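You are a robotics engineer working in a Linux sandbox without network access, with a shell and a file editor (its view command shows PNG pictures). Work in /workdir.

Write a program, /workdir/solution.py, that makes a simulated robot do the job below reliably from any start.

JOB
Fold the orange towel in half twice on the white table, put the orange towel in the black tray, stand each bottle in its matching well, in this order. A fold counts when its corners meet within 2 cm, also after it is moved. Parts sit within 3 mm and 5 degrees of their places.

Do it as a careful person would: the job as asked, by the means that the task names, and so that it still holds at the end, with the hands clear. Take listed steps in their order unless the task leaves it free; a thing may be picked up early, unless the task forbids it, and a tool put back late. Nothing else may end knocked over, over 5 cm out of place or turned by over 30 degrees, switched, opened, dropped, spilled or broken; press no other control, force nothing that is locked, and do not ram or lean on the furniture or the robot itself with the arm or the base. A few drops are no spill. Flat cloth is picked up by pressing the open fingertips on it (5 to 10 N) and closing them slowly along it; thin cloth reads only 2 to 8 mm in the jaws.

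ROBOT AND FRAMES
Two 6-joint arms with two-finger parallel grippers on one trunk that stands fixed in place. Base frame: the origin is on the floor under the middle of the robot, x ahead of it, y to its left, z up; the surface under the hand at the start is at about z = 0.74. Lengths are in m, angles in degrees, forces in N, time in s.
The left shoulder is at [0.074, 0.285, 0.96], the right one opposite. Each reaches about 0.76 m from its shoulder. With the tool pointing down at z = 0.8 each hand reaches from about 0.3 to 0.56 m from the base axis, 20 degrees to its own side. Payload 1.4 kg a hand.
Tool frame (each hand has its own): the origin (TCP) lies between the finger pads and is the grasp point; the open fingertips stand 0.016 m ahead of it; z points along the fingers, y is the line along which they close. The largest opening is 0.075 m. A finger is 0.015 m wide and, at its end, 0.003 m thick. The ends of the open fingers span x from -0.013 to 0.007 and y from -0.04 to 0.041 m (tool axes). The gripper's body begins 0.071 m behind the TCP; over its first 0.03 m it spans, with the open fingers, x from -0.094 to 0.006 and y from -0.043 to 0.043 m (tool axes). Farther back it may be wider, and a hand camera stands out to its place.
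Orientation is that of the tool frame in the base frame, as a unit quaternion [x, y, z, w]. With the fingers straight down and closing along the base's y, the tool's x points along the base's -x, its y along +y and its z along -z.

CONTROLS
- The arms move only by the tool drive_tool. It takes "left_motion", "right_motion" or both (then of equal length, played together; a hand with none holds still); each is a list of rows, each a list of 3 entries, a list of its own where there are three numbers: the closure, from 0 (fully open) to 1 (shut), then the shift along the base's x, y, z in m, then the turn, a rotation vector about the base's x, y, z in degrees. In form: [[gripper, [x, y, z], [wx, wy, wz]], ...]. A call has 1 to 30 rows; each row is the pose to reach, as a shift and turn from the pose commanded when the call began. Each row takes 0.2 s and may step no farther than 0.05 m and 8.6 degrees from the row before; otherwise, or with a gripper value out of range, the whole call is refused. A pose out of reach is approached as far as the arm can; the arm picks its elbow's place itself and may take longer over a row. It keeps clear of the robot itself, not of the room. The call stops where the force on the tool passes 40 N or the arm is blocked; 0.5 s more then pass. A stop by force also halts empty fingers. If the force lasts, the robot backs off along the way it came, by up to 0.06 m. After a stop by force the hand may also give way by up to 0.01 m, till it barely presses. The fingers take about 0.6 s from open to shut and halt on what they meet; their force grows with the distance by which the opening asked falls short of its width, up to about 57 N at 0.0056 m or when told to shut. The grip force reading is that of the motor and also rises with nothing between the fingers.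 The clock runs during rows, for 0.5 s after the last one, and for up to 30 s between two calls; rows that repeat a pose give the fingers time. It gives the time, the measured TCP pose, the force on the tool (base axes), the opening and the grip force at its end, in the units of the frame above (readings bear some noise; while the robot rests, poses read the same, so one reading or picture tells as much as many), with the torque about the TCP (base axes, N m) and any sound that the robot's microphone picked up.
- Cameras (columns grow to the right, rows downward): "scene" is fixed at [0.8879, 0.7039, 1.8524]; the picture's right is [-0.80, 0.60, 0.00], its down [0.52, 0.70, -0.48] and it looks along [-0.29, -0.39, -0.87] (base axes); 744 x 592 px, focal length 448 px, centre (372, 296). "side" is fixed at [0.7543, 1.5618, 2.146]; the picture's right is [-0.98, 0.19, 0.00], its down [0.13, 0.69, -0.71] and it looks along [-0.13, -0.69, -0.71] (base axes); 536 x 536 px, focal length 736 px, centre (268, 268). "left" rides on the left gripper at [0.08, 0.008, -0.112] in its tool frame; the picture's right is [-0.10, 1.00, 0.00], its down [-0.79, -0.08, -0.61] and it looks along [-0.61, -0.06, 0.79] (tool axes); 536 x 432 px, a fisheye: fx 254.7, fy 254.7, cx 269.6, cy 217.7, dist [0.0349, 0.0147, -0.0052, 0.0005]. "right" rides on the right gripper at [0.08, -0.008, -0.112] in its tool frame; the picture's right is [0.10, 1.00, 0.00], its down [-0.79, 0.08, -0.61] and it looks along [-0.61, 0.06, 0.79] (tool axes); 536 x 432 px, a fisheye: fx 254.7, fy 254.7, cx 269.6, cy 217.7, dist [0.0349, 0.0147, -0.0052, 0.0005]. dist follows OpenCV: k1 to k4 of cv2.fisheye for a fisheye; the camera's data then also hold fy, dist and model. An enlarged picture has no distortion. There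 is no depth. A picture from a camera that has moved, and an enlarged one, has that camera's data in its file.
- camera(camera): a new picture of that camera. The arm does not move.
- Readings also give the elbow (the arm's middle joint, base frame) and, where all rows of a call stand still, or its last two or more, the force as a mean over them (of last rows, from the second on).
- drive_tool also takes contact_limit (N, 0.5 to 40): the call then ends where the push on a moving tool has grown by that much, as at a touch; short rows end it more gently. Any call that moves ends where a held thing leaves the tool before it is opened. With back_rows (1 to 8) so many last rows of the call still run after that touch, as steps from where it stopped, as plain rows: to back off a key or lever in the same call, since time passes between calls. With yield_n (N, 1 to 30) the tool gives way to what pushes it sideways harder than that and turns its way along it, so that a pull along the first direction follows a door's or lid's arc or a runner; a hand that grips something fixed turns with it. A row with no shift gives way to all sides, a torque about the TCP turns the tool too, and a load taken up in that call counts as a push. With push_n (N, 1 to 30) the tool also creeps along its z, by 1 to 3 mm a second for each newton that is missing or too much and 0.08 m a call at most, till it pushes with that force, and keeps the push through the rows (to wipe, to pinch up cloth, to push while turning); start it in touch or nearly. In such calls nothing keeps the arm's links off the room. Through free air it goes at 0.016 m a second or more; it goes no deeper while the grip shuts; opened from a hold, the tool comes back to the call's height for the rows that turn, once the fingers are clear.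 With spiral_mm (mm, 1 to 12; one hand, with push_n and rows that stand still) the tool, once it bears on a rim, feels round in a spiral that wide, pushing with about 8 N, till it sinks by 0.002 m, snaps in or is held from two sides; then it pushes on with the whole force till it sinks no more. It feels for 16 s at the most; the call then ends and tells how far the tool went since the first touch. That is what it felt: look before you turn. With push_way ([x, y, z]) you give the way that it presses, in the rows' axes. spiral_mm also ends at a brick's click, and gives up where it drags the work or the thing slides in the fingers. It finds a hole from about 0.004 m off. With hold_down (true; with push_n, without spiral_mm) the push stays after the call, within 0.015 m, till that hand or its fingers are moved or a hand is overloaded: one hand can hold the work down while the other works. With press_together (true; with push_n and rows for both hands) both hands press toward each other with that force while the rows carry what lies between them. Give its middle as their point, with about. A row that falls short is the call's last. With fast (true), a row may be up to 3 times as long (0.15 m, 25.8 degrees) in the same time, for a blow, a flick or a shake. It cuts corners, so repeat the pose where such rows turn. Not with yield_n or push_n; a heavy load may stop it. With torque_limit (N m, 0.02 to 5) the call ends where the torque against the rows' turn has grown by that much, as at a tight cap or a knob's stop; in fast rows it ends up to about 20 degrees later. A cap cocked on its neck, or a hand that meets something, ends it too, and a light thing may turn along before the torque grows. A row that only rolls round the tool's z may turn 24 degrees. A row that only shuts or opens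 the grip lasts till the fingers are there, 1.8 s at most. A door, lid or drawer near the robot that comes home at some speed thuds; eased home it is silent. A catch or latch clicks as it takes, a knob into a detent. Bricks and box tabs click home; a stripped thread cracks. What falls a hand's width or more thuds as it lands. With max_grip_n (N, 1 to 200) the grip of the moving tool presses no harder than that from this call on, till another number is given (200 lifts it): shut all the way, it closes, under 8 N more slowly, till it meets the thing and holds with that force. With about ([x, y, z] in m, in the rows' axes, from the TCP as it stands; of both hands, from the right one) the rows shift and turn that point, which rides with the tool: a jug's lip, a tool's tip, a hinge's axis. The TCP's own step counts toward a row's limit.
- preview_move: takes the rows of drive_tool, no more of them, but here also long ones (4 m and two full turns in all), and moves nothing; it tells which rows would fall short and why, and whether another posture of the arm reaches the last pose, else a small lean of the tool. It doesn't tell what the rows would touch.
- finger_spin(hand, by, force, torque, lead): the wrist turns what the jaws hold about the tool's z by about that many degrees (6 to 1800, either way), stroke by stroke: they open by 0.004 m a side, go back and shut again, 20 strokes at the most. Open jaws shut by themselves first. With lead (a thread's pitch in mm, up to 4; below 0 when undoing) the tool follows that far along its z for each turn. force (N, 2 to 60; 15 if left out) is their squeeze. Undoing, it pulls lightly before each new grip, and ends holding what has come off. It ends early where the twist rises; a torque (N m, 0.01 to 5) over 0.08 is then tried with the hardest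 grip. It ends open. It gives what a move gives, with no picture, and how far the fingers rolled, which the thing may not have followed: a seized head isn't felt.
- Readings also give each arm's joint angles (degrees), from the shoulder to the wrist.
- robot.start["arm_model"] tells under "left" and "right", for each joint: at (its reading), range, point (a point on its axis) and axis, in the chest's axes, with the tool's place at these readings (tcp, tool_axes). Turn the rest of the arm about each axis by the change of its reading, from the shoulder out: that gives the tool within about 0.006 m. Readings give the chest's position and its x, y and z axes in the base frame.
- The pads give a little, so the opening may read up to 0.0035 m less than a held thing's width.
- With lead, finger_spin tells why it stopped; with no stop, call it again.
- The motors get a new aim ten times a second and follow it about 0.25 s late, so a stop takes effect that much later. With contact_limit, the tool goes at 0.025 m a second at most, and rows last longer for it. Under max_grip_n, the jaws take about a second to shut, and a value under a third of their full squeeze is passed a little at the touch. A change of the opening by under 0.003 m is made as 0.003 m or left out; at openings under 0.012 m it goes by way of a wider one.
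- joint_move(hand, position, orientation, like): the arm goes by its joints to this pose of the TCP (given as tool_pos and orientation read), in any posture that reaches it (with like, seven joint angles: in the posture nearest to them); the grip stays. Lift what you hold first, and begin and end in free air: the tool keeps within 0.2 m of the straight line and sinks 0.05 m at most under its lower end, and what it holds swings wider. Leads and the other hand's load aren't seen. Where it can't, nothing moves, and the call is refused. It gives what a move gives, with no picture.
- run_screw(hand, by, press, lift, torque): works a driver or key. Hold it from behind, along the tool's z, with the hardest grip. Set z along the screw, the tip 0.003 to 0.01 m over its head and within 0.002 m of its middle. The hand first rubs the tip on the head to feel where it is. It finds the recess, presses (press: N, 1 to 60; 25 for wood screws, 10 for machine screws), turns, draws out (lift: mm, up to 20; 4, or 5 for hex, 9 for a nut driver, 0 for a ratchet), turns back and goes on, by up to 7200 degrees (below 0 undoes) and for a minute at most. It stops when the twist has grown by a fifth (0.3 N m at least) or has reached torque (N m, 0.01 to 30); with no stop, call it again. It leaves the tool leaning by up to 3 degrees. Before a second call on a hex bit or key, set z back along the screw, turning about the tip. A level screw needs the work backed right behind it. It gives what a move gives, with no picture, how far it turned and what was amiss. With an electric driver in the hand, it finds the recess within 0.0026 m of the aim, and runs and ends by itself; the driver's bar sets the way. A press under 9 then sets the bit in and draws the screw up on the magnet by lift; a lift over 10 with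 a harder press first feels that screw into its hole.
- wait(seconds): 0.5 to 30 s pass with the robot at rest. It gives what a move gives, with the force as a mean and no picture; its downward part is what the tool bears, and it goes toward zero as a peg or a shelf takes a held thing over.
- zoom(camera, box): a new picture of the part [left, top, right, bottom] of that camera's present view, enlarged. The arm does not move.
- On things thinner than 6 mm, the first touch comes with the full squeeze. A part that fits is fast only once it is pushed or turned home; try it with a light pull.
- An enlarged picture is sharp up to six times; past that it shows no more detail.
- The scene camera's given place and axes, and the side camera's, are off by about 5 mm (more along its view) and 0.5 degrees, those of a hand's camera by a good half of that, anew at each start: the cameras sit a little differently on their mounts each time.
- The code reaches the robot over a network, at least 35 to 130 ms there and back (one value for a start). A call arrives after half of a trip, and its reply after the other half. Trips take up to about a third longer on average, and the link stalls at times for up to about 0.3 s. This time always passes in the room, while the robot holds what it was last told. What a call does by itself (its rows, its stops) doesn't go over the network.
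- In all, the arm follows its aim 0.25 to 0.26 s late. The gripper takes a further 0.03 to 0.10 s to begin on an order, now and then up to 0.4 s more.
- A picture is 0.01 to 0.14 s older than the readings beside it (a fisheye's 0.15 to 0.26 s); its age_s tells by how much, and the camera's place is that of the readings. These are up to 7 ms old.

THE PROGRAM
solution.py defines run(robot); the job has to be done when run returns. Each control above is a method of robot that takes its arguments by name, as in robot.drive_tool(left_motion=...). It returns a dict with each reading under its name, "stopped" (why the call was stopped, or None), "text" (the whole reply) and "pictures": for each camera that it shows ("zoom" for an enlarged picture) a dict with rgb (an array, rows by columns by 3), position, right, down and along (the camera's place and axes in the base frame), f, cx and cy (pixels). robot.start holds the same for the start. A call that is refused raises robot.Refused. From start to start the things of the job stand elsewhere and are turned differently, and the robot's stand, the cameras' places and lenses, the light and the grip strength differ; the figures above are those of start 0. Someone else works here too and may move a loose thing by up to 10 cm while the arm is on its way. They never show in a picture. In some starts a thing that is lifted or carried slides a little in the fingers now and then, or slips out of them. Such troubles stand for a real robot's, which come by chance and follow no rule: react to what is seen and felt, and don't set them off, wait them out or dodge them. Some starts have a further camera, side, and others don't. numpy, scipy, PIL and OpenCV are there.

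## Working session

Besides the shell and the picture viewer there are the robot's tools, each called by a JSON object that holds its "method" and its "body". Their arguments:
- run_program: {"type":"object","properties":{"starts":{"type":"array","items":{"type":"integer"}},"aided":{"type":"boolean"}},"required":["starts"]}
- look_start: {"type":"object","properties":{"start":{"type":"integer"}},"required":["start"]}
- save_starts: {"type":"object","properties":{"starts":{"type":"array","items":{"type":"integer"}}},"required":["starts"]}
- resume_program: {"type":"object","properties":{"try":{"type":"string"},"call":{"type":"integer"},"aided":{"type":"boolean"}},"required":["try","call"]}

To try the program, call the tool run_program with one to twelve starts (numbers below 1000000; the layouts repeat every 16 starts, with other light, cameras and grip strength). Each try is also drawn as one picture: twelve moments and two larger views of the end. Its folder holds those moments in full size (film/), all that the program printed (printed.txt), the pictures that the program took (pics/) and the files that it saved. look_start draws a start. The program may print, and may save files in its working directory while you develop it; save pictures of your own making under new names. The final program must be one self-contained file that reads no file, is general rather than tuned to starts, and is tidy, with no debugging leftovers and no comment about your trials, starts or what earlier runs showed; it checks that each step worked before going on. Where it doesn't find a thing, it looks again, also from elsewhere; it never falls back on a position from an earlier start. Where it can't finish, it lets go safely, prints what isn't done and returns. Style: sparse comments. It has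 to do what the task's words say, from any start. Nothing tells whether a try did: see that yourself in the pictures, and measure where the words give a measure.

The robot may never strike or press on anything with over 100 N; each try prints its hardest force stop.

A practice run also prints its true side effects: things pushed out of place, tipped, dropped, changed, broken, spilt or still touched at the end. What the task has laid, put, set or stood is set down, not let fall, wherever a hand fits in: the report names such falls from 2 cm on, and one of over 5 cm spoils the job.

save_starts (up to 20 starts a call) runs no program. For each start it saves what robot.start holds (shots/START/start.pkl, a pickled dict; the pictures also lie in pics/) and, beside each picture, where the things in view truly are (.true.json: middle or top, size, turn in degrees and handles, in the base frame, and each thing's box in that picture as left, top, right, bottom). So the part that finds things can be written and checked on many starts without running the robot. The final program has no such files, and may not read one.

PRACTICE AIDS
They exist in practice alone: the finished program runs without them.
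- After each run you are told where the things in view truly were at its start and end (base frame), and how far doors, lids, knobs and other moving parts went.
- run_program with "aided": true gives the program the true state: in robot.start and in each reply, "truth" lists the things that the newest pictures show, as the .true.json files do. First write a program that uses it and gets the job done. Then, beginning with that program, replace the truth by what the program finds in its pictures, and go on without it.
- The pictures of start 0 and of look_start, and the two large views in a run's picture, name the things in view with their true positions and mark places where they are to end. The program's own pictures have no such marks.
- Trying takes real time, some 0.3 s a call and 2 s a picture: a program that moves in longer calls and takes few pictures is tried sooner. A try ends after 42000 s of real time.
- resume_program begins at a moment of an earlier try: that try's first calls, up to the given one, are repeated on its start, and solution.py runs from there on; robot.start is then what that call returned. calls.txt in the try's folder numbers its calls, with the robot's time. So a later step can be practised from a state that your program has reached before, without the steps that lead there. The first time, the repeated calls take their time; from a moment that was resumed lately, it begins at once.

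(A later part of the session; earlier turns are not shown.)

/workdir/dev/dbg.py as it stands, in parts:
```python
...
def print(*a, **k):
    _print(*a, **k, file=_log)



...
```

```bash
cd /workdir && cat src/e_cloth.py
```

```text
Corner = namedtuple('Corner', 'tip out clean opening')
DIAGONALS = {'NR': 225, 'NL': 135, 'FL': 45, 'FR': 315}
LAYER, SLIGHT = 0.006, 0.02
ONE_LAYER, TWO_LAYERS, ROLLED = np.array([[0.001, 0.005], [0.002, 0.008], [0.005, 0.01]])


class Shape:
    """The outline of the towel as it lies, running anticlockwise, and its corners."""
    STEP = 0.002

    def __init__(self, rim, hidden, area):
        self.rim, self.hidden, self.area = rim, hidden, area
        self.middle = (rim.min(0) + rim.max(0)) / 2
        self.corners = self._corners()

    @classmethod
    def find(cls, view, middle, half=0.42, z=TABLE + 0.005, table=None):
        cell = half / 220
        grid = at(lattice(middle[:2] - half, middle[:2] + half, cell), z)
        seen = (view.sample(view.clear, grid) > 0.5).astype(np.uint8)
        seen[[0, -1]], seen[:, [0, -1]] = 0, 0
        if table:
            seen[~table.holds(grid, -0.03)] = 0
        cloth = cv2.GaussianBlur(view.sample(view.tint('orange'), grid), (0, 0), 1.0) * seen > 0.5
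        rims = cv2.findContours(cloth.astype(np.uint8), cv2.RETR_EXTERNAL, cv2.CHAIN_APPROX_NONE)[0]
        rim = max(rims, key=cv2.contourArea, default=None)
        if rim is None or cv2.contourArea(rim) < 400:
            return None
        cols, rows = rim[::-1, 0].T
        points, hidden = grid[rows, cols, :2], cv2.erode(seen, np.ones((5, 5), np.uint8))[rows, cols] == 0
        points = (np.roll(points, 1, 0) + points + np.roll(points, -1, 0)) / 3
        run = np.concatenate([[0], np.cumsum(np.linalg.norm(np.diff(points, axis=0), axis=1))])
        even = np.stack([np.interp(np.arange(0, run[-1], cls.STEP), run, c) for c in (*points.T, hidden)], -1)
        return cls(even[:, :2], even[:, 2] > 0, cv2.contourArea(rim) * cell ** 2)

    def _corners(self):
        n = len(self.rim)
        back, ahead = (unit(np.roll(self.rim, k, 0) - self.rim) for k in (10, -10))
        bend = np.degrees(np.arctan2(back[:, 1] * ahead[:, 0] - back[:, 0] * ahead[:, 1], (back * ahead).sum(1))) % 360
        corners = []
        for i in np.flatnonzero((bend < 150) & (bend <= np.min([np.roll(bend, k) for k in range(-10, 11)], 0))):
            if self.hidden[np.arange(i - 6, i + 7) % n].any():
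                continue
            arms, rough = [], 0.0
            for side in (-1, 1):
                index = (i + side * np.arange(3, 26)) % n
                points = self.rim[index[~self.hidden[index]]]
                arms.append(unit(points[len(points) // 2:].mean(0) - points[:len(points) // 2].mean(0)))
                rough = max(rough, np.abs((points - points.mean(0)) @ [-arms[-1][1], arms[-1][0]]).max())
            opening = (heading(arms[0]) - heading(arms[1])) % 360
            clean = ramp(abs(opening - 88), 32, 10) * ramp(rough, 0.005, 0.0018)
            corners.append(Corner(self.rim[i], -way(heading(arms[1]) + opening / 2), float(clean), opening))
        return [corner for corner in corners if corner.opening < 160]

    def nearest(self, point):
        return self.rim[np.linalg.norm(self.rim - point, axis=1).argmin()]

    def masked(self, point):
        return (np.linalg.norm(self.rim[self.hidden] - point, axis=1) < 0.05).any()

    def extreme(self, out):
        """The part of the outline that lies farthest in one direction, as a corner."""
        reach = np.where(self.hidden, -9, self.rim @ out)
        return Corner(self.rim[reach > reach.max() - 0.003].mean(0), out, 0.0, 170.0)

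    def corner(self, toward):
        """What serves best as the corner that points about this way."""
        out = way(toward)
        return max(self.corners + [self.extreme(out)],
                   key=lambda c: c.clean + 0.4 * ramp(c.opening, 150, 100) + 0.8 * c.out @ out + 10 * c.tip @ out)

    def quad(self):
        return {name: self.corner(out) for name, out in DIAGONALS.items()}

    def neighbour(self, name, steps):
        """The tip of the corner that comes so many steps after this one."""
        names = list(DIAGONALS)
        return self.quad[names[names.index(name) + steps - 4]].tip

    def lack(self, name, steps):
        return SIDE * (1, 2 ** 0.5)[steps == 2] - dist(self.quad[name].tip, self.neighbour(name, steps))

    def whole(self, a, b):
        """Whether two corners are square and a full side apart, with a straight edge between them."""
        return min(a.clean, b.clean) > 0.25 and abs(dist(a.tip, b.tip) - SIDE) < 0.033 and self.strays(b.tip, a.tip) < 0.017

    @property
    def flat(self):
        corners = list(self.quad.values())
        return all(map(self.whole, corners, corners[1:] + corners[:1]))

    def oblong(self):
        """The corners of the least rectangle round it, near right, near left, far left, far right, and how full that is."""
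        middle, size, spin = cv2.minAreaRect(self.rim.astype(np.float32))
        box = cv2.boxPoints((middle, size, spin)).astype(float)
        return np.array([box[(box @ way(out)).argmax()] for out in (225, 135, 45, 315)]), self.area / (size[0] * size[1])

    def strays(self, a, b):
        """How far the outline departs from the straight line, on its way from one point to another."""
        i, j = (np.linalg.norm(self.rim - p, axis=1).argmin() for p in (a, b))
        index = np.arange(i, i + (j - i) % len(self.rim) + 1) % len(self.rim)
        return np.abs((self.rim[index] - a) @ way(heading(b - a) + 90))[~self.hidden[index]].max(initial=0)


def tip_near(view, guess, out, z, radius, band=1.0):
    """The outermost bit of towel around a point, or None where the towel does not end there; z gives its lower and upper face."""
    grid = lattice(guess - radius, guess + radius, 0.001)
    around = (np.linalg.norm(grid - guess, axis=-1) < radius) & (np.abs((grid - guess) @ [-out[1], out[0]]) < band)
    cloth = np.all([view.sample(view.tint('orange'), at(grid, level)) > 0.5 for level in z], 0) & around
    count, labels, stats, _ = cv2.connectedComponentsWithStats(cv2.morphologyEx(cloth.astype(np.uint8), cv2.MORPH_OPEN, np.ones((3, 3), np.uint8)))
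    if count < 2 or stats[1:, cv2.CC_STAT_AREA].max() < 30:
        return None
    points = grid[labels == 1 + stats[1:, cv2.CC_STAT_AREA].argmax()]
    reach = points @ out
    tip = points[reach > reach.max() - 0.0012].mean(0)
    return tip if dist(tip, guess) < radius - 0.004 and view.sample(view.clear, at([tip + 0.004 * out], z[1]))[0] > 0.5 else None


def edge_near(view, guess, out, z, radius):
    """Where the towel ends on the line through a point."""
    seen = tip_near(view, guess, out, z, radius, 0.004)
    return None if seen is None else guess + out * ((seen - guess) @ out)


def corner_near(view, guess, out, z, radius):
    """Where the outermost edges of a corner would meet, whichever layer they belong to."""
    guess = tip_near(view, guess, out, z, radius)
    if guess is None:
        return None
    sides = way(heading(out) + np.array([45, -45]))
    edges = [edge_near(view, guess - 0.022 * other, side, z, 0.025) for side, other in (sides, sides[::-1])]
    return guess + sum(side * ((edge - guess) @ side) for side, edge in zip(sides, edges) if edge is not None)


def ledge(view, tip, side, other, z, deepest):
    """How far the top layer's edge lies in from the outline on one side of a corner; an edge is sharper than a wrinkle."""
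    depths, rows = np.arange(0, deepest, 0.0005), np.arange(0.016, 0.036, 0.001)
    light, sharp = np.log(view.rgb[..., 0] + 0.05), 0
    for slope in np.arange(-0.5, 0.51, 0.05):
        line = tip - rows[:, None, None] * (other + slope * side) - (depths[:, None] - 0.022 * slope) * side
        near, far = (view.sample(light, at(line - gap * side, z)) - view.sample(light, at(line + gap * side, z)) for gap in (0.0012, 0.0036))
        sharp = np.maximum(sharp, np.percentile(near - far / 3, 25, axis=0))
    return depths[sharp > 0.07].max(initial=0.0015) - 0.0015


def ledges(arm, tip, sides, layers):
    """Looks at a corner of so many layers; gives its place and what its top layer lacks on each of its two sides."""
    view, z = arm.peer(tip), arm.floor + LAYER * layers
    LOG('view', 'peer', view, tip, heading(sides.sum(0)), layers // 2, arm.floor)
    seen = corner_near(view, tip, unit(sides.sum(0)), [z, z], 0.07)
    if seen is None:
        LOG('gap', np.full(2, -1))
        return tip, np.zeros(2)
    short = np.array([ledge(view, seen, *sides, z, 0.05), ledge(view, seen, *sides[::-1], z, 0.028)])
    LOG('gap', 1000 * short)
    return seen, short


def grip_rot(arm, point, yaw, slack=(0,), bank=np.eye(3), least=-20):
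    """A turn of the hand that reaches the table here and closes about across yaw, or None."""
    best = (-1e9, None)
    for off, tilt in itertools.product(slack, range(least, 43, 4)):
        rot = bank @ tool_rot(yaw + off, tilt)
        margin = min(arm.margin(at(point, z) - rot @ TIPS, rot) for z in (TABLE - 0.012, TABLE + 0.05))
        score = min(margin, 25) - 0.1 * abs(tilt) - 0.1 * abs(wrap(off, 180)) - 0.01 * abs(wrap(yaw + off - arm.radial(point)))
        best = max(best, (score, rot, margin), key=lambda b: b[0])
    return best[1] if best[2] > 14 else None


def pinch(arm, corner, offset, rot, width, locate, within=0.003, faces=ONE_LAYER):
    """Presses the open fingertips down at an offset from a corner of the towel and shuts them along the table.

    Gives the corner and where the fingers met. The corner is measured anew close by, unless it is too ragged for that (locate is None).
    """
    if rot is None:
        raise Setback('the towel is out of reach')
    drop = abs(rot[2, 1]) * width / 2
    pose = lambda xy, z: (at(xy, z + drop + abs(rot[2, 0]) * TIP_HALF) - rot @ TIPS, rot)
    hover = corner.tip + offset - 0.015 * rot[:2, 0]
    arm.travel(*arm.eased(at(hover, TABLE + 0.1), rot), width)
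    arm.follow([arm.eased(at(hover, TABLE + 0.05 + drop), rot, 12)], 0.03)
    view = arm.look()
    seen = locate and locate(view, corner.tip, corner.out, arm.floor + faces, 0.045)
    tip = corner.tip if seen is None else seen
    beyond, *inside = view.sample(view.tint('orange'), at(tip - corner.out * np.array([[-0.035], [0.02], [0.04], [0.06]]), TABLE))
    if max(inside) < 0.5 or locate and beyond > 0.5:
        raise Setback('the towel is not where it was')
    LOG('hover', arm.hand, 1000 * (tip - corner.tip))
    give = float(np.clip(0.06 * dist(tip, arm.kin.base) ** 2, 0.005, 0.012))
    aim, deep = tip + offset + (arm.aim - arm.pos)[:2], np.clip(arm.floor, TABLE - 0.003, TABLE + 0.003) - give - 0.001
    for attempt in range(4):
        arm.follow([pose(aim, deep + 0.04)], 0.02)
        arm.follow([pose(aim, deep)], 0.008)
        view = locate and arm.look()
        if abs(arm.lowest - TABLE) > 0.03:
            raise Setback('the hand did not get down to the table')
        arm.floor = arm.lowest
        seen = locate and locate(view, tip, corner.out, arm.floor + faces, 0.03)
        tip = tip if seen is None else seen
        miss = tip + offset - arm.tips[:2]
        LOG('touch', arm.hand, 'floor', arm.floor, 'miss', 1000 * miss, seen is None, rig_force(arm))
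        if attempt == 3 or np.linalg.norm(miss) < within and arm.floor - deep > give / 2:
            break
        aim, deep = aim + miss, min(arm.floor - give, TABLE)
        arm.shift(UP * (arm.floor + 0.025 - deep))
    wanted = 8 if drop < 0.003 else 3
    if arm.force[2] > wanted + 5:
        deep = max(deep, arm.floor - max(0.003, (arm.floor - deep) * (wanted + 3) / arm.force[2]))
    for _ in range(3):
        if arm.force[2] > wanted:
            break
        deep, before = deep - 0.004, arm.floor
        arm.follow([pose(aim, deep)])
        arm.floor = arm.lowest
        if before - arm.floor < 0.0015:
            break
    shut = arm.shut_along([pose(aim, deep - drop * ramp(row, 0.5, 10)) for row in range(1, 14)], 3, max_grip_n=40)
    grip = arm.tips[:2]
    LOG('shut', arm.hand, 1000 * (arm.tips - at(tip + offset, arm.floor)), rig_force(arm))
    arm.follow([pose(aim, arm.floor + 0.025 - drop)], 0.02)
    LOG('held', arm.hand, arm.width)
    if not shut or arm.width < 0.001:
        raise Setback('the fingers did not catch the towel')
    return tip, grip


def scoop(arm, corner, offset, rot, width, locate, faces):
    """A pinch with a banked hand, tried up to three times, each a little otherwise."""
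    if rot is None:
        raise Setback('the towel is out of reach')
    closing = rot[:2, 1] * math.copysign(1, rot[:2, 1] @ offset)
    for left, deeper, bank in ((2, 0, 0), (1, 0.003, -2), (0, 0, 2)):
        try:
            return pinch(arm, corner, offset + deeper * closing, leaning(heading(closing), bank) @ rot, width, locate, faces=faces)
        except Setback as setback:
            LOG('setback', setback)
            let_go(arm)
            if not left:
                raise


def let_go(arm, width=0.04, back=np.zeros(2)):
    arm.open(width, max_grip_n=200)
    arm.shift(at(back, 0.015))
    arm.travel(*arm.eased(at(arm.tips, TABLE + 0.12), arm.aim_rot))


def square_up(arm, tip, across):
    """While the top one of four layers falls short at the loose corner, pinches it up alone and carries it out; gives what it lacks."""
    sides, floor, carried = way([across - 90, across]), arm.floor, 0
    for width in (0.032, 0.034, 0.036, 0.034, None):
        tip, short = ledges(arm, tip, sides, 4)
        if np.linalg.norm(short) < SLIGHT or carried == 2 or not width:
            return np.linalg.norm(short)
        spot, lack = Corner(tip - (short + [0.016, 0.032]) @ sides, sides[0], 0.0, 180.0), short * [1, 0.6]
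        legs = (0 * lack, 0.014), (lack + [0, -0.004], 0.014), (lack + [-0.002, -0.008], -0.002)
        with contextlib.suppress(Setback):
            pinch(arm, spot, np.zeros(2), tool_rot(across - 90, 10), width, None, 1)
            if arm.width < 0.005:
                arm.follow([(arm.aim + at(by @ sides, rise), arm.aim_rot) for by, rise in legs], 0.01)
                carried += 1
            LOG('snap', arm.rig, at(spot.tip, 0.77), 0.1)
        let_go(arm)
        arm.floor = floor
```

```bash
cd /workdir && ls -d runs/1[5-7]* | sed 's/_start.*//' | uniq -c | tr '\n' ' '; echo; cat dev/f10.py
```

```text
      1 runs/150      12 runs/151       1 runs/152       1 runs/153       1 runs/154       1 runs/155       1 runs/156       1 runs/157       1 runs/158      12 runs/159       1 runs/160       1 runs/161       1 runs/162       1 runs/163       1 runs/164       1 runs/165       1 runs/166       1 runs/167       1 runs/168       1 runs/169       1 runs/170       1 runs/171      12 runs/172      12 runs/173      12 runs/174 
import sys,glob,re,ast,numpy as np,itertools
np.set_printoptions(precision=1,suppress=True,linewidth=200)
T,E,N=[],[],[]
raws=lambda s:[np.array(ast.literal_eval(x),float) for x in re.findall(r'raw (.*)',s)]
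for r in sys.argv[1:]:
  for d in sorted(glob.glob(f'/workdir/runs/{r}_start*')):
    L=open(d+'/log.txt').read()
    if 'stage take2' not in L or d.endswith('151_start199'): continue
    part=L.split('stage take2')[1]
    if '] tips' not in part: continue
    pre=raws(L[:L.index(part)])[-1]
    far=np.argsort(-pre[:,0]); f=far[:2][np.argsort(pre[far[:2],2])]; n=far[2:][np.argsort(-pre[far[2:],2])]; o=[*f,*n]
    R=raws(part.split('] tips')[1])[2][o]
    a=np.radians(float(re.findall(r'\] edge \S+ (\S+)',part)[0])-90); u=np.array([[np.cos(a),np.sin(a)],[-np.sin(a),np.cos(a)]])
    A=(R[:,:2]-R[0,:2])@u.T; T.append(A); N.append(d[14:])
    if 'stage settle' in part and 'do not meet' not in part:
      S=part.split('stage stow')[1]; h=re.findall(r'oblong \((\S+) (\S+)\) (\S+) (\S+)',S)
      a=np.radians(float(h[0][3])-90); u=np.array([[np.cos(a),np.sin(a)],[-np.sin(a),np.cos(a)]])
      B=raws(S)[0][o]; C=raws(S.split('stage settle')[1])[0][o]
      E.append((C[:,:2]-C[0,:2])@np.array([[0,1],[-1,0]]).T-(B[:,:2]-B[0,:2])@u.T)
T,E=np.array(T),np.array(E)
print(len(T),len(E)); print('table',T.mean(0)[1:].ravel(),T.std(0)[1:].ravel()); print('stow',E.mean(0)[1:].ravel(),E.std(0)[1:].ravel())
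sp=lambda M:np.linalg.norm(M[...,:,None,:]-M[...,None,:,:],axis=-1).max((-1,-2))
soft=lambda s:1/(1+np.exp((20-s)/1.2))
def rate(p):
    dx,dy,ax,ay,lx,ly=p
    M=T+np.array([[0,0],[ax,ay],[dx+.6*ax+lx/2,dy+ay/2+ly/2],[dx+.6*ax-lx/2,dy+ay/2-ly/2]])
    s0=sp(M); s1=sp(M[:,None]+E[None])
    return soft(np.maximum(s0[:,None],s1)).mean(),soft(s0).mean(),soft(s1).mean()
print('now',100*np.array(rate(np.zeros(6))))
for i,nm in enumerate('dx dy ax ay lx ly'.split()):
    print(nm,*[f'{v:+d}: '+'/'.join(f'{100*x:.0f}' for x in rate(np.eye(6)[i]*v)) for v in (-6,-4,-2,2,4)],sep='   ')
from scipy.optimize import minimize
b=minimize(lambda p:rate(p)[0]+2e-4*(p**2).sum(),np.zeros(6),method='Powell'); print(b.x,100*np.array(rate(b.x)))
```

```bash
cd /workdir && cat src/h_run.py src/b_view.py; cat dev/s_tw2.py
```

```text
def find_tray(arm, known=None):
    """Looks for the tray where it was last seen, else all over the table."""
    middle = known.middle[:2] if known else np.array([0.4, -0.1])
    for shift in ([0, 0], [0, 0.06], [0.08, 0], [-0.08, 0], [0, -0.1], [0.1, 0.1], [-0.08, 0.1]):
        view = arm.overlook(at(middle + shift + box_rim(TRAY_HALF + (0 if known else 0.03), 3), TABLE + RIM / 2))
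        tray = Tray.find(view, known and known.colours)
        if tray:
            return tray.levelled()
    raise Setback('the tray is not to be seen')


def true_arms(rig):
    """Finds the offsets of both arms' joints from several views of the tray, and gives the tray."""
    arms, sights = [rig.right, rig.left], []
    rig.left.park()
    tray = find_tray(rig.right)

    def misfit(x):
        level, rows = turn(UP, x[14]), [x[:12] / 0.03, x[14:]]
        for i, read, middle, rot in sights:
            pos, turned = arms[i].kin.offset_pose(*read, x[6 * i:6 * i + 6])
            rows += [(pos + turned @ middle - at(x[12:14], TABLE + RIM)) / 0.003,
                     cv2.Rodrigues(turned @ rot @ level.T)[0].ravel() / [0.01, 0.01, 0.005]]
        return np.concatenate(rows)

    x = np.concatenate([np.zeros(12), tray.middle[:2], [0.0]])
    for i, arm in enumerate(arms):
        for pose in arm.vantages(tray.outline, 5):
            arm.travel(*pose, MAX_OPEN)
            seen = Tray.find(arm.look(), tray.colours)
            LOG('tray', arm.hand, seen and 1000 * seen.middle, seen and Rot.from_matrix(seen.rot).as_rotvec(degrees=True))
            if seen:
                sights.append((i, arm.read, (seen.middle - arm.pos) @ arm.rot, arm.rot.T @ seen.rot))
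                x = least_squares(misfit, x, loss='soft_l1', f_scale=2).x
                arm.correct(x[6 * i:6 * i + 6])
        arm.park()
    rig.right.correct(x[:6])
    tray = Tray(at(x[12:14], TABLE + RIM), x[14], tray.colours)
    LOG('offsets', np.degrees(x[:6]), np.degrees(x[6:12]), 1000 * x[12:14], x[14], np.abs(misfit(x)).mean())
    LOG('keep', rig, tray)
    return tray


def run(robot):
    rig, undone = Rig(robot), ['fold the towel and put it in the tray', 'stand the bottles in their wells']
    try:
        towel = TowelJob(rig, true_arms(rig))
        if towel.work():
            del undone[0]
            LOG('stage', 'bottles')
            undone = [f'stand the {colour} bottle in its well' for colour in BottleJob(rig, towel.tray, towel.table).stand_all()]
            if towel.gap > 0.02:
                undone.append('make the corners of the towel meet')
    except Setback as setback:
        print('Stopped:', setback)
    for arm in (rig.right, rig.left):
        arm.park()
    print('Not done: ' + '; '.join(undone) if undone else 'Done.')
HUES = {'orange': (19, 11, 0.42), 'red': (358, 12, 0.38), 'yellow': (44, 13, 0.4), 'green': (125, 45, 0.26), 'blue': (220, 30, 0.3)}


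def balance(rgb):
    """Colour of white in a picture, from its brighter, pale pixels."""
    p = rgb.reshape(-1, 3)[::5].astype(float)
    top = p.max(1)
    p = p[(p.min(1) > 0.55 * top) & (top < 250)]
    level = p.mean(1)
    return np.median(p[level >= np.percentile(level, 60)], 0)


class View:
    """A picture of a hand's fisheye camera."""

    def __init__(self, pic, white):
        self.pos = np.array(pic['position'], float)
        self.rot = Rot.from_matrix(np.array([pic['right'], pic['down'], pic['along']], float).T).as_matrix()
        self.f, self.c = float(pic['f']), np.array([pic['cx'], pic['cy']], float) - 0.5
        self.k = np.array(pic['dist'], float)
        self.rgb = cv2.GaussianBlur((pic['rgb'] / white).astype(np.float32), (0, 0), 0.7)
        self.hsv = cv2.cvtColor(self.rgb, cv2.COLOR_RGB2HSV)
        rows, cols = self.rgb.shape[:2]
        self.clear = np.zeros((rows, cols), np.uint8)
        self.clear[2:-2, 2:-2] = 1
        self.clear[np.linalg.norm(lattice((0, 0), (cols, rows), 1) - self.c, axis=-1) > 1.08 * self.f] = 0
        self.field = self.clear.copy()

    def _bent(self, t):
        k = self.k
        return t * (1 + t * t * (k[0] + t * t * (k[1] + t * t * (k[2] + t * t * k[3]))))

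    def project(self, points):
        p = (np.asarray(points, float) - self.pos) @ self.rot
        r = np.hypot(p[..., :1], p[..., 1:2]) + 1e-12
        return self.c + self.f * p[..., :2] / r * self._bent(np.minimum(np.arctan2(r, p[..., 2:]), 1.7))

    def hide(self, points, rim=0.02):
        """Marks the hull of these points as covered."""
        hull = cv2.convexHull(self.project(points).round().astype(np.int32))
        cv2.fillConvexPoly(self.clear, hull, 0)
        cv2.polylines(self.clear, [hull], True, 0, max(1, int(2 * rim * self.f)))

    def anew(self, bare=False):
        """The same picture with a mask of its own; a bare one has nothing marked as covered."""
        view = copy.copy(self)
        view.clear = (self.field if bare else self.clear).copy()
        return view

    def uncovered(self, lines):
        """The stretches of these lines that are not marked as covered."""
        return [(run[1:], sign) for points, sign in lines
                for run in np.split(points, np.flatnonzero(self.sample(self.clear, points) < 0.99)) if len(run) > 2]

    def pick(self, image, pixels):
        u = np.asarray(pixels, np.float32)
        flat = u.reshape(-1, u.shape[-2], 2)
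        out = cv2.remap(image.astype(np.float32), flat[..., 0], flat[..., 1], cv2.INTER_LINEAR)
        return out.reshape(u.shape[:-1] + image.shape[2:])

    def sample(self, image, points):
        return self.pick(image, self.project(points))

    def tint(self, name):
        """How well each pixel matches a colour, from 0 to 1."""
        hue, colour, light = np.moveaxis(self.hsv, -1, 0)
        if name == 'black':
            return ramp(light, 0.42, 0.28) * ramp(colour * light, 0.16, 0.1)
        if name == 'white':
            return ramp(light, 0.3, 0.45) * ramp(colour, 0.36, 0.24)
        middle, span, vivid = HUES[name]
        if name == 'orange':
            vivid = vivid - 0.12 * ramp(light, 0.8, 1.05)
        return ramp(np.abs(wrap(hue - middle)), span + 2, span - 2) * ramp(colour, vivid - 0.08, vivid + 0.08) * ramp(light, 0.08, 0.16)

    def match(self, parts, places, least=0.7):
        """Score of a pattern at each place; a part is (weight, image, points as seen from the place)."""
        score = 0.0
        for weight, image, points in parts:
            u = self.project(places[..., None, :] + points)
            seen = self.pick(self.clear, u)
            score = score + weight * (self.pick(image, u) * seen).sum(-1) / np.maximum(seen.sum(-1), least * seen.shape[-1])
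        return score

    def fit(self, outline, spread):
        """Parameters that lay a model's lines on the picture's edges, and the share that found an edge.

        outline(parameters) lists (points, sign): the left of the line is brighter (1), darker (-1) or just other (0).
        """
        spread = np.asarray(spread, float)
        logs = np.log(self.rgb + 0.08)
        draws = np.random.default_rng(0).standard_normal((900, len(spread)))

        def trace(z):
            lines = [(self.project(points), sign) for points, sign in outline(z * spread)]
            return (np.concatenate([(u[1:] + u[:-1]) / 2 for u, _ in lines]),
                    np.concatenate([unit(np.diff(u, axis=0)) @ [[0, -1], [1, 0]] for u, _ in lines]),
                    np.concatenate([[sign] * (len(u) - 1) for u, sign in lines]))

        z, width = np.zeros(len(spread)), 1.2
        pixel = max(1.0, self.f / 450)
        for _ in range(2):
            u, normal, sign = trace(z)
            slope = np.stack([((trace(z + 0.05 * e)[0] - u) * normal).sum(1) / 0.05 for e in np.eye(len(z))]) / pixel
            seen = self.pick(self.clear, u) > 0.99
            if seen.sum() < 10:
                return z * spread, 0.0
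            u, normal, sign, slope = u[seen], normal[seen], sign[seen], slope[:, seen]
            reach = int(np.clip(2.5 * width * np.linalg.norm(slope, axis=0).max(), 6, 45))
            ticks = np.arange(-reach, reach + 0.1, 0.5)
            line = u[:, None] + pixel * ticks[:, None] * normal[:, None]
            step = pixel * normal[:, None]
            ahead, behind = self.pick(logs, line + step), self.pick(logs, line - step)
            change = np.where(sign[:, None] == 0, np.linalg.norm(ahead - behind, axis=-1),
                              sign[:, None] * (ahead.max(-1) - behind.max(-1)))
            edges = np.maximum(change, 0) / (np.abs(change) + 0.2) * self.pick(self.clear, line)
            mean, scatter = z.copy(), np.eye(len(z)) * width
            for _ in range(7):
                tries = mean + draws @ scatter
                shifts = (tries - z) @ slope
                blur = max(0.4, 0.3 * shifts.std(0).mean())
                soft = (edges[:, None] * np.exp(-0.5 * ((ticks[:, None] - ticks) / blur) ** 2)).max(-1)
                found = soft[np.arange(len(u)), np.clip(np.round(2 * (shifts + reach)).astype(int), 0, len(ticks) - 1)]
                best = np.argsort(0.5 * (tries ** 2).sum(1) - 100 * found.mean(1))[:40]
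                mean = tries[best].mean(0)
                scatter = 1.3 * np.linalg.cholesky(np.cov(tries[best].T).reshape(len(z), -1) + 1e-6 * np.eye(len(z))).T
            z, width = mean, 0.5
        return z * spread, float((found[best[0]] > 0.25).mean())





def stage(robot):
    global PATIENCE
    rig = Rig(robot)
    if int(robot.start['pictures']['scene']['rgb'].astype(int).sum()) % 2:
        PATIENCE = 0
    LOG('patience', PATIENCE)
    _state['most'] = 560
    TowelJob(rig, true_arms(rig)).work()
    rig.right.park()
```

```bash
cd /workdir && ls -d runs/1[34]* | sed 's/_start.*//' | uniq -c | awk '$1>5' | tr '\n' ' '; echo; python3 dev/f13.py 151 159 172 173; echo; python3 dev/f14.py 151 159 172 173 | head -50
```

```text
     12 runs/145      12 runs/146      12 runs/147 
stow [-4.1 -1.3 -4.4 -1.6 -7.7  0.4] [2.7 1.9 3.8 2.4 5.6 4.9]
40 [-4.1 -1.4 -4.3 -1.7 -7.2 -0. ] [2.8 1.9 3.9 2.4 5.1 4.5]
narrow 26 [ 5.1  0.8  9.1 -0.6 -2.8  1.4] [3.1 4.9 4.5 5.5 3.8 7.4]
now [33.5 10.9 33. ]
dx   -6: 56/21/55   -4: 46/14/45   -2: 38/11/38   +2: 31/12/30   +4: 32/15/29
dy   -6: 38/16/38   -4: 35/12/34   -2: 33/11/33   +2: 35/12/34   +4: 39/14/37
s   -6: 59/28/58   -4: 49/20/48   -2: 40/14/40   +2: 28/9/28   +4: 24/8/23
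ay   -6: 36/12/35   -4: 34/11/34   -2: 34/11/33   +2: 34/11/33   +4: 35/12/34
ly   -6: 48/22/48   -4: 43/16/42   -2: 37/12/37   +2: 31/11/30   +4: 30/11/29
[ 1.3 -0.5  5.2 -0.   2.7] [18.9 10.1 16.3]
wide 15 [ 9.6 -0.1 12.5  1.7  4.5 -6.6] [ 4.4  4.1  6.7  5.8 10.4  6.1]
now [43.9 31.2 36.8]
dx   -6: 55/31/51   -4: 48/27/44   -2: 44/28/39   +2: 45/35/37   +4: 46/38/38
dy   -6: 54/40/48   -4: 49/36/43   -2: 46/33/39   +2: 43/30/36   +4: 43/30/36
s   -6: 58/35/55   -4: 51/32/48   -2: 47/31/41   +2: 43/32/34   +4: 43/33/33
ay   -6: 47/34/40   -4: 46/33/39   -2: 45/32/38   +2: 43/31/37   +4: 43/30/37
ly   -6: 45/31/35   -4: 44/30/34   -2: 43/30/35   +2: 46/34/39   +4: 48/36/43
[-1.5  1.6  2.6  1.4 -1.8] [39.5 26.7 32.1]

40                        ['ax', 'bx', 'ba', 'ca', 'bc', 'by', 'cy']
ax          6.8   4.2 [ 1.    0.49 -0.31  0.18 -0.5  -0.04 -0.74]
ay          0.4   4.7 [-0.28 -0.04  0.19  0.17 -0.02  0.55  0.38]
bx         10.1   5.5 [ 0.49  1.    0.68  0.66 -0.09  0.06 -0.49]
by          0.4   5.7 [-0.04  0.06  0.1   0.28 -0.23  1.    0.26]
cx         -0.1   7.9 [ 0.67  0.76  0.26  0.85 -0.72  0.19 -0.61]
cy         -1.9   7.8 [-0.74 -0.49  0.09 -0.27  0.41  0.26  1.  ]
ba          3.2   5.0 [-0.31  0.68  1.    0.57  0.32  0.1   0.09]
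ca         -6.9   5.9 [ 0.18  0.66  0.57  1.   -0.6   0.28 -0.27]
bc         10.2   5.2 [-0.5  -0.09  0.32 -0.6   1.   -0.23  0.41]
len1      372.0   4.6 [ 0.19  0.05 -0.11 -0.12  0.03  0.24 -0.21]
len2      368.9   4.0 [ 0.07  0.21  0.18  0.21 -0.07  0.3  -0.12]
wid2      182.3   2.9 [ 0.34  0.39  0.14  0.3  -0.21  0.53 -0.32]
ledge       9.7   3.9 [ 0.8   0.43 -0.25  0.35 -0.63  0.09 -0.69]
bc0        12.4   4.9 [ 0.81  0.48 -0.16  0.42 -0.64  0.11 -0.76]
bcy0        2.8   6.9 [ 0.48  0.51  0.15  0.48 -0.4   0.6  -0.49]
hl          7.8   2.2 [-0.46 -0.2   0.17 -0.2   0.4   0.16  0.42]
hr          4.1   1.4 [ 0.09  0.41  0.37  0.81 -0.58  0.44 -0.2 ]
wl          7.0   1.8 [-0.4  -0.24  0.07 -0.08  0.16  0.24  0.52]
span      167.0   7.6 [-0.43 -0.31  0.02  0.08 -0.07 -0.14  0.49]
across     88.9   3.0 [ 0.58  0.29 -0.17  0.06 -0.23 -0.21 -0.6 ]
tiltL      28.6   0.6 [ 0.22 -0.1  -0.29 -0.07 -0.2  -0.1  -0.43]
insL       29.2   1.2 [ 0.26  0.18 -0.03  0.11 -0.15 -0.12 -0.45]
shutx      10.2   2.7 [ 0.46  0.25 -0.11  0.12 -0.25  0.03 -0.44]
shuty      -2.6   2.4 [-0.15 -0.13 -0.02 -0.11  0.11  0.08  0.34]
shutz       5.7   1.1 [ 0.38  0.06 -0.25 -0.04 -0.19 -0.22 -0.41]
Lx         19.5  10.5 [ 0.02 -0.24 -0.28 -0.11 -0.15 -0.06  0.06]
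endx      431.8  30.0 [-0.23 -0.07  0.12 -0.06  0.19  0.21  0.2 ]
endy      282.4  53.3 [-0.15  0.18  0.32  0.18  0.11  0.13  0.26]
head       94.8   3.1 [-0.1  -0.05  0.04 -0.06  0.1   0.11 -0.04]
elen      170.3   7.7 [ 0.05 -0.02 -0.06  0.06 -0.13 -0.28 -0.1 ]
tipx      -36.3   2.2 [ 0.09  0.31  0.26  0.02  0.24 -0.18 -0.33]
tipy      -29.4   3.4 [-0.37 -0.28  0.01  0.01 -0.01  0.29  0.66]
tipz       21.0   1.2 [-0.33  0.08  0.37  0.05  0.3  -0.04  0.12]
bank      -21.9   3.8 [-0.12  0.19  0.3   0.06  0.22  0.13  0.26]
none        0.0   0.0 [nan nan nan nan nan nan nan]
Hba       -27.4   7.1 [ 0.37  0.1  -0.2  -0.13 -0.04 -0.5  -0.32]
Hca       -45.2   6.2 [ 0.44  0.25 -0.1  -0.21  0.14 -0.2  -0.52]
Hbz        42.6   6.4 [-0.04 -0.25 -0.25 -0.23  0.03 -0.35  0.08]
Hcz        21.8   2.8 [-0.35 -0.19  0.08 -0.12  0.22 -0.11  0.26]
z0          2.3   2.3 [-0.41 -0.22  0.11 -0.06  0.17  0.2   0.48]
za          8.9   3.8 [-0.51 -0.4  -0.01 -0.09  0.1   0.25  0.52]
moved       2.7   9.0 [-0.05 -0.28 -0.26 -0.39  0.2   0.07  0.01]
numpy/lib/_function_base_impl.py:3065: RuntimeWarning: invalid value encountered in divide
  c /= stddev[:, None]
numpy/lib/_function_base_impl.py:3066: RuntimeWarning: invalid value encountered in divide
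  c /= stddev[None, :]
```

```bash
cd /workdir && ls runs/174_start300 runs/174_start300/pics | head -40; cat runs/174_start300/printed.txt; python3 - <<'E'
import glob,cv2,numpy as np
for f in sorted(glob.glob('/workdir/runs/174_start300/pics/*.png'))[:14]:
    im=cv2.imread(f); print(f.split('/')[-1], im.shape, np.percentile(im,[1,10,50,90]), (im.min(2)>250).mean().round(2))
E
```

```text
runs/174_start300:
calls.txt
film
film.png
pics
printed.txt
solution.py

runs/174_start300/pics:
000_left.json
000_left.png
000_right.json
000_right.png
000_scene.json
000_scene.png
000_side.json
000_side.png
005_right.json
005_right.png
008_right.json
008_right.png
012_right.json
012_right.png
015_right.json
015_right.png
019_right.json
019_right.png
022_right.json
022_right.png
026_right.json
026_right.png
Stopped: the tray is not to be seen
Not done: fold the towel and put it in the tray; stand the bottles in their wells
000_left.png (432, 536, 3) [  0.  25.  65. 178.] 0.0
000_right.png (432, 536, 3) [  0. 237. 255. 255.] 0.82
000_scene.png (592, 744, 3) [  2.  12.  57. 124.] 0.0
000_side.png (536, 536, 3) [  2.  16.  81. 153.] 0.0
005_right.png (432, 536, 3) [  0. 209. 255. 255.] 0.77
008_right.png (432, 536, 3) [  0. 194. 255. 255.] 0.75
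012_right.png (432, 536, 3) [  0. 179. 255. 255.] 0.76
015_right.png (432, 536, 3) [  0. 195. 255. 255.] 0.71
019_right.png (432, 536, 3) [  0. 193. 255. 255.] 0.73
022_right.png (432, 536, 3) [  0. 201. 255. 255.] 0.77
026_right.png (432, 536, 3) [  0. 177. 254. 255.] 0.67
```

```bash
cd /workdir && python3 - <<'E'
import cv2,numpy as np
d='/workdir/runs/174_start300/pics/'
a=[cv2.imread(d+n) for n in ('000_left.png','000_right.png','005_right.png','015_right.png')]
cv2.imwrite('/tmp/wash.png',np.vstack([np.hstack(a[:2]),np.hstack(a[2:])]))
E
cat runs/174_start300/pics/005_right.json; cat src/c_things.py
```

```text
{"position": [0.1023, -0.2374, 1.1237], "right": [-0.1503, 0.9727, 0.1769], "down": [0.5096, -0.077, 0.8569], "along": [0.8471, 0.2189, -0.4842], "f": 254.7, "cx": 269.6, "cy": 217.7, "fy": 254.7, "dist": [0.0349, 0.0147, -0.0052, 0.0005], "model": "fisheye", "age_s": 0.199}SIZES = {'green': (0.021, 0.09), 'yellow': (0.020, 0.10), 'blue': (0.018, 0.10), 'red': (0.020, 0.11), 'white': (0.021, 0.11)}
CAP_RADIUS, CAP_HEIGHT, NECK = 0.0127, 0.022, 0.034
TRAY_HALF, RIM, WELL_DEPTH = np.array([0.14, 0.155]), 0.03, 0.026
WELL_PITCH, WELL_ROW, BAY, BAY_HALF = 0.0536, 0.119, -0.033, np.array([0.134, 0.116])
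SIDE = 0.357


def hide_hand(view, pos, rot, width):
    for side in (1, -1):
        view.hide(pos + ((FINGER + [0, width / 2, 0]) * [1, side, 1]) @ rot.T, 0.03)
    view.hide(pos + np.array([[0.006, y, z] for y in (-0.055, 0.055) for z in (-0.058, -0.08, -0.11, -0.14)]) @ rot.T)


def hide_plate(view):
    for y in np.arange(-PLATE[1], PLATE[1], 0.04):
        strip = np.array([[x, y + dy, PLATE[2]] for x in np.linspace(0, PLATE[0], 9) for dy in (0, 0.04)])
        strip = strip[unit(strip - view.pos) @ view.rot[:, 2] > 0.2]
        if len(strip) > 2:
            view.hide(strip, 0.005)


def box_rim(half, count=6):
    ends = half * np.array([[1, 1], [-1, 1], [-1, -1], [1, -1], [1, 1]])
    return np.concatenate([np.linspace(a, b, count, endpoint=False) for a, b in zip(ends, ends[1:])])


class Table:
    """The table's top, as it extends round the place where the tray was first seen."""

    def __init__(self, tray):
        self.low, self.high = tray.middle[:2] - [0.175, 0.405], tray.middle[:2] + [0.535, 0.785]

    def holds(self, points, border=0.0):
        return ((points[..., :2] > self.low + border) & (points[..., :2] < self.high - border)).all(-1)


class Tray:
    """The tray: its middle at the height of the rim, its turn and the colours of its wells."""

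    def __init__(self, middle, yaw, colours=None):
        self.middle, self.rot, self.colours = middle, turn(UP, yaw), colours

    @classmethod
    def find(cls, view, colours=None):
        """Finds the whole tray in a picture, leaning by as much as the camera is out of true."""
        black = view.tint('black')
        vivid = np.max([view.tint(name) for name in SIZES if name != 'white'], 0)
        rings = cv2.GaussianBlur(0.5 * (1 - black) + 1.5 * cv2.dilate(vivid, np.ones((5, 5))), (0, 0), 2)
        wells = np.array([[(i - 2) * WELL_PITCH + x, WELL_ROW + y, 0] for i in range(5) for x, y in 0.022 * way(np.arange(0, 360, 90))])
        best = (0.0, None, None)
        for yaw, rise in itertools.product(range(-15, 16, 5), (-0.03, 0, 0.03)):
            rot, places = turn(UP, yaw), at(lattice((0.18, -0.36), (0.64, 0.16), 0.009), TABLE + RIM + rise)
            score = view.match([(1, black, at(box_rim(TRAY_HALF - 0.008), 0) @ rot.T), (1, rings, wells @ rot.T),
                                (-1, black, at(box_rim(TRAY_HALF + 0.016), -RIM / 2) @ rot.T)], places)
            best = max(best, (score.max(), places.reshape(-1, 3)[score.argmax()], yaw), key=lambda b: b[0])
        if best[0] < 0.6:
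            return None
        tray = cls(best[1], best[2], colours)
        for spread in (0.02, 0.015, 0.008):
            tray.refine(view, tray.sides(view), spread, 0.04)
        if colours is None:
            circles = [tray.circle(i, 0.023, 0, np.arange(0, 360, 15)) for i in range(5)]
            tints = {name: view.sample(view.tint(name), circles).mean(1) for name in SIZES}
            tray.colours = max(itertools.permutations(SIZES), key=lambda order: sum(tints[n][i] for i, n in enumerate(order)))
            if min(tints[n][i] for i, n in enumerate(tray.colours)) < 0.2:
                return None
        whole = tray.refine(view, tray.sides(view) + tray.rings(), 0.004, 0.02) > 0.7
        return tray if whole or colours and tray.refine(view, tray.sides(view), 0.002, 0.01) > 0.75 else None

    def levelled(self):
        return Tray(at(self.middle, TABLE + RIM), heading(self.rot[:, 0]), self.colours)

    @property
    def outline(self):
        return at(self.middle[:2] + box_rim(TRAY_HALF, 3), TABLE + RIM)

    def place(self, x, y, z=0.0):
        return self.middle + self.rot @ [x, y, z]

    def well(self, colour):
        return self.place((self.colours.index(colour) - 2) * WELL_PITCH, WELL_ROW)

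    def circle(self, i, radius, z, angles):
        return self.place((i - 2) * WELL_PITCH, WELL_ROW) + at(radius * way(angles), z) @ self.rot.T

    def rings(self):
        angles, lines = np.linspace(0, 360, 25), []
        for name in SIZES:
            i, radius = self.colours.index(name), SIZES[name][0]
            lines += [(self.circle(i, radius + 0.0053, 0, angles), 1), (self.circle(i, radius + 0.001, -0.002, -angles), 1)]
        return lines

    def sides(self, view):
        ends = box_rim(TRAY_HALF, 1)
        eye = (view.pos - self.middle) @ self.rot[:, :2]
        return [(self.middle + at(np.linspace(a, b, 25)[1:-1], -RIM * ((eye - a) @ (a + b) > 0)) @ self.rot.T, -1)
                for a, b in zip(ends, np.roll(ends, -1, 0))]

    def shift_to(self, view, reach, seated):
        """Moves the tray to where the picture best shows the colours of its wells, or the bottles that stand in them."""
        shifts, angles = at(lattice((-reach, -reach), (reach, reach), 0.002), 0).reshape(-1, 3), np.arange(0, 360, 30)
        parts = [(weight, image, bottle.foot + points[0]) for bottle in seated
                 for weight, image, points in bottle.pattern(view, bottle.foot[None], UP, WELL_DEPTH)]
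        for name in set(SIZES) - {bottle.colour for bottle in seated}:
            i, tint, radius = self.colours.index(name), view.tint(name), SIZES[name][0]
            parts += [(1, tint, self.circle(i, radius + 0.003, 0, angles)), (-0.5, tint, self.circle(i, radius + 0.012, 0.01, angles))]
        self.middle = self.middle + shifts[(view.match(parts, shifts) - 2 * np.linalg.norm(shifts, axis=1)).argmax()]

    def refine(self, view, lines, spread, lean):
        """Fits some of the tray's lines to the picture and gives the share of them that was found."""
        if not lines:
            return 0.0
        pivot = np.concatenate([points for points, _ in lines]).mean(0)
        moved = lambda p, x: (p - pivot) @ cv2.Rodrigues(x[3:])[0].T + pivot + x[:3]
        x, found = view.fit(lambda x: [(moved(p, x), sign) for p, sign in lines], [spread] * 3 + [lean, lean, max(lean, 0.02)])
        if found > 0.5:
            self.middle, self.rot = moved(self.middle, x), cv2.Rodrigues(x[3:])[0] @ self.rot
        return found

    def hide_wells(self, view):
        """Marks what the side with the wells may cover."""
        for x in np.arange(-TRAY_HALF[0], TRAY_HALF[0] - 0.01, 0.02):
            view.hide(np.array([self.place(x + dx, y) for dx in (0, 0.02) for y in (WELL_ROW, TRAY_HALF[1])]), 0.01)
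        return view

    def gap(self, points):
        """Level distance of points from the tray, below zero within it."""
        return (np.abs((at(points, 0) - self.middle) @ self.rot[:, :2]) - TRAY_HALF).max(-1)


class Bottle:
    """A bottle: the middle of its foot and the way from there to its cap."""

    def __init__(self, colour, foot=None, axis=UP):
        self.colour, self.foot, self.axis = colour, foot, axis
        self.radius, self.height = SIZES[colour]

    @property
    def upright(self):
        return self.axis[2] > 0.9

    @property
    def frame(self):
        return swing(UP, self.axis) if self.upright else turn(UP, heading(self.axis)) @ turn([0, 1, 0], math.degrees(math.acos(self.axis[2])))

    def point(self, height):
        return self.foot + self.axis * height

    def grip(self, height):
        return self.point(height) + UP * 0.003 * (not self.upright)

    def settled(self, propped):
        """The same bottle squared to the table, unless something may prop it up."""
        if self.axis[2] > (0.998 if propped else 0.9):
            return Bottle(self.colour, self.foot if propped else at(self.foot, TABLE))
        return self if propped else Bottle(self.colour, at(self.foot, TABLE + self.radius), unit(at(self.axis, 0)))

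    @staticmethod
    def around(view, foot, axis, radius, heights, angles):
        """Points round the axis, angles counting from the side that faces the camera."""
        rel = view.pos - foot
        front = unit(rel - (rel @ axis)[..., None] * axis)[..., None, :]
        heights, angles = (a.reshape(-1, 1) for a in np.broadcast_arrays(np.array(heights), np.radians(angles)))
        return heights * axis + radius * (np.cos(angles) * front + np.sin(angles) * np.cross(axis, front))

    def hull(self, view):
        angles = np.arange(0, 360, 30)
        return self.foot + np.concatenate([self.around(view, self.foot, self.axis, r, z, angles) for r, z in
                                           ((self.radius, 0), (self.radius, self.height - NECK), (CAP_RADIUS, self.height))])

    def outline(self, view, foot, axis, sunk=0.0):
        rel = view.pos - foot
        away = np.linalg.norm(np.cross(rel, axis))
        body, cap = (math.degrees(math.acos(min(0.9, r / away))) for r in (self.radius, CAP_RADIUS))
        r, top, neck, span = self.radius, self.height, self.height - CAP_HEIGHT, np.linspace
        shaft = span(sunk + 0.003, top - NECK - 0.002, 9)
        lines = [(r, shaft, body, 0), (r, shaft, -body, 0), (r, top - NECK, span(-body, body, 7), 0),
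                 (CAP_RADIUS, span(neck, top, 6), cap, -1), (CAP_RADIUS, span(top, neck, 6), -cap, -1),
                 (CAP_RADIUS, top, span(cap, 360 - cap if rel @ axis > top else -cap, 11), -1),
                 (CAP_RADIUS, neck, span(-cap, cap, 9), -1)]
        if not sunk:
            lines.append((r, 0, span(-body, body if rel @ axis > 0 else body - 360, 13), 0))
        return [(foot + self.around(view, foot, axis, *line[:3]), line[3]) for line in lines]

    def pattern(self, view, feet, axis, sunk=0.0):
        """The coloured shaft, the black cap and what sets them off, for the bottle with its foot at each of these places."""
        black, tint = view.tint('black'), cv2.morphologyEx(view.tint(self.colour), cv2.MORPH_CLOSE, np.ones((7, 7)))
        ring = lambda *args: self.around(view, feet, axis, *args)
        shaft, top = np.linspace(sunk + 0.012, self.height - NECK + 0.003, 4)[:, None], self.height
        return [(1, tint, ring(self.radius * 0.85, shaft, [-45, 0, 45])),
                (1, black, ring(CAP_RADIUS * 0.7, [[top - 0.014], [top - 0.003]], [-80, 0, 80])),
                (-0.8, black, ring(CAP_RADIUS * 1.6, [top - 0.012, top - 0.012, top + 0.008, top + 0.008], [90, -90, 150, -150])),
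                (-0.1 if self.colour == 'white' else -0.5, tint, ring(self.radius * 1.4, shaft, [-90, 90]))]

    def shows(self, view, sunk=0.0):
        """How fully both shaft and cap are seen in their colours; a lying cap mirrors what is round it."""
        feet = self.foot[None]
        shaft, cap = (view.match([part], feet, 0.35)[0] for part in self.pattern(view, feet, self.axis, sunk)[:2])
        return min(shaft, cap + 0.35 * (not self.upright and self.colour != 'white'))

    def search(self, view, places, axes=(UP,)):
        """Yields the matches among these places with their scores, the best first."""
        places = places.reshape(-1, 3)
        feet = [places + UP * self.radius * (1 - axis[2]) - at(axis, 0) * self.height / 2 for axis in axes]
        scores = np.array([view.match(self.pattern(view, foot, axis), foot) for foot, axis in zip(feet, axes)])
        while scores.max() > 0:
            i, j = np.unravel_index(scores.argmax(), scores.shape)
            yield scores[i, j], Bottle(self.colour, feet[i][j], axes[i])
            scores[:, np.linalg.norm(places - places[j], axis=1) < 0.03] = 0

    def refine(self, view, spread=0.005, lean=0.02, sunk=0.0):
        """Fits the outline to the picture and gives the share of it that was found."""
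        across = unit(np.cross(self.axis, view.pos - self.foot))
        middle = self.point(self.height / 2)

        def pose(x):
            axis = unit(self.axis + x[3] * across + x[4] * np.cross(self.axis, across))
            return middle + x[:3] - axis * self.height / 2, axis

        return self._fit(view, pose, [spread, spread, min(spread, 0.005 + lean / 30), lean, lean], sunk)

    def refine_held(self, view, pos, rot, slack):
        """As refine, for a bottle that can only slide between the pads and swivel on them."""
        def pose(x):
            swivel = cv2.Rodrigues(rot @ [x[3], x[4], 0])[0]
            return pos + swivel @ (self.point(x[2]) - pos) + rot @ [x[0], x[1], 0], swivel @ self.axis

        return self._fit(view, pose, [0.001 + 0.0003 * slack, 0.002, 0.0015 * slack, 0.004, 0.007 * slack ** 1.6])

    def _fit(self, view, pose, spreads, sunk=0.0):
        x, found = view.fit(lambda x: self.outline(view, *pose(x), sunk), spreads)
        if found > 0.5:
            self.foot, self.axis = pose(x)
        return found

    def gap(self, points):
        """Distance of points from the bottle's surface."""
        rel = points - self.foot
        along = rel @ self.axis
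        out = np.linalg.norm(rel - along[..., None] * self.axis, axis=-1)
        gaps = [np.hypot(np.maximum(out - r, 0), np.maximum(np.maximum(along - top, -along), 0)) + np.minimum(np.maximum(out - r, along - top), 0)
                for r, top in ((self.radius, self.height - NECK + 0.004), (CAP_RADIUS, self.height))]
        return np.minimum(*gaps)
```

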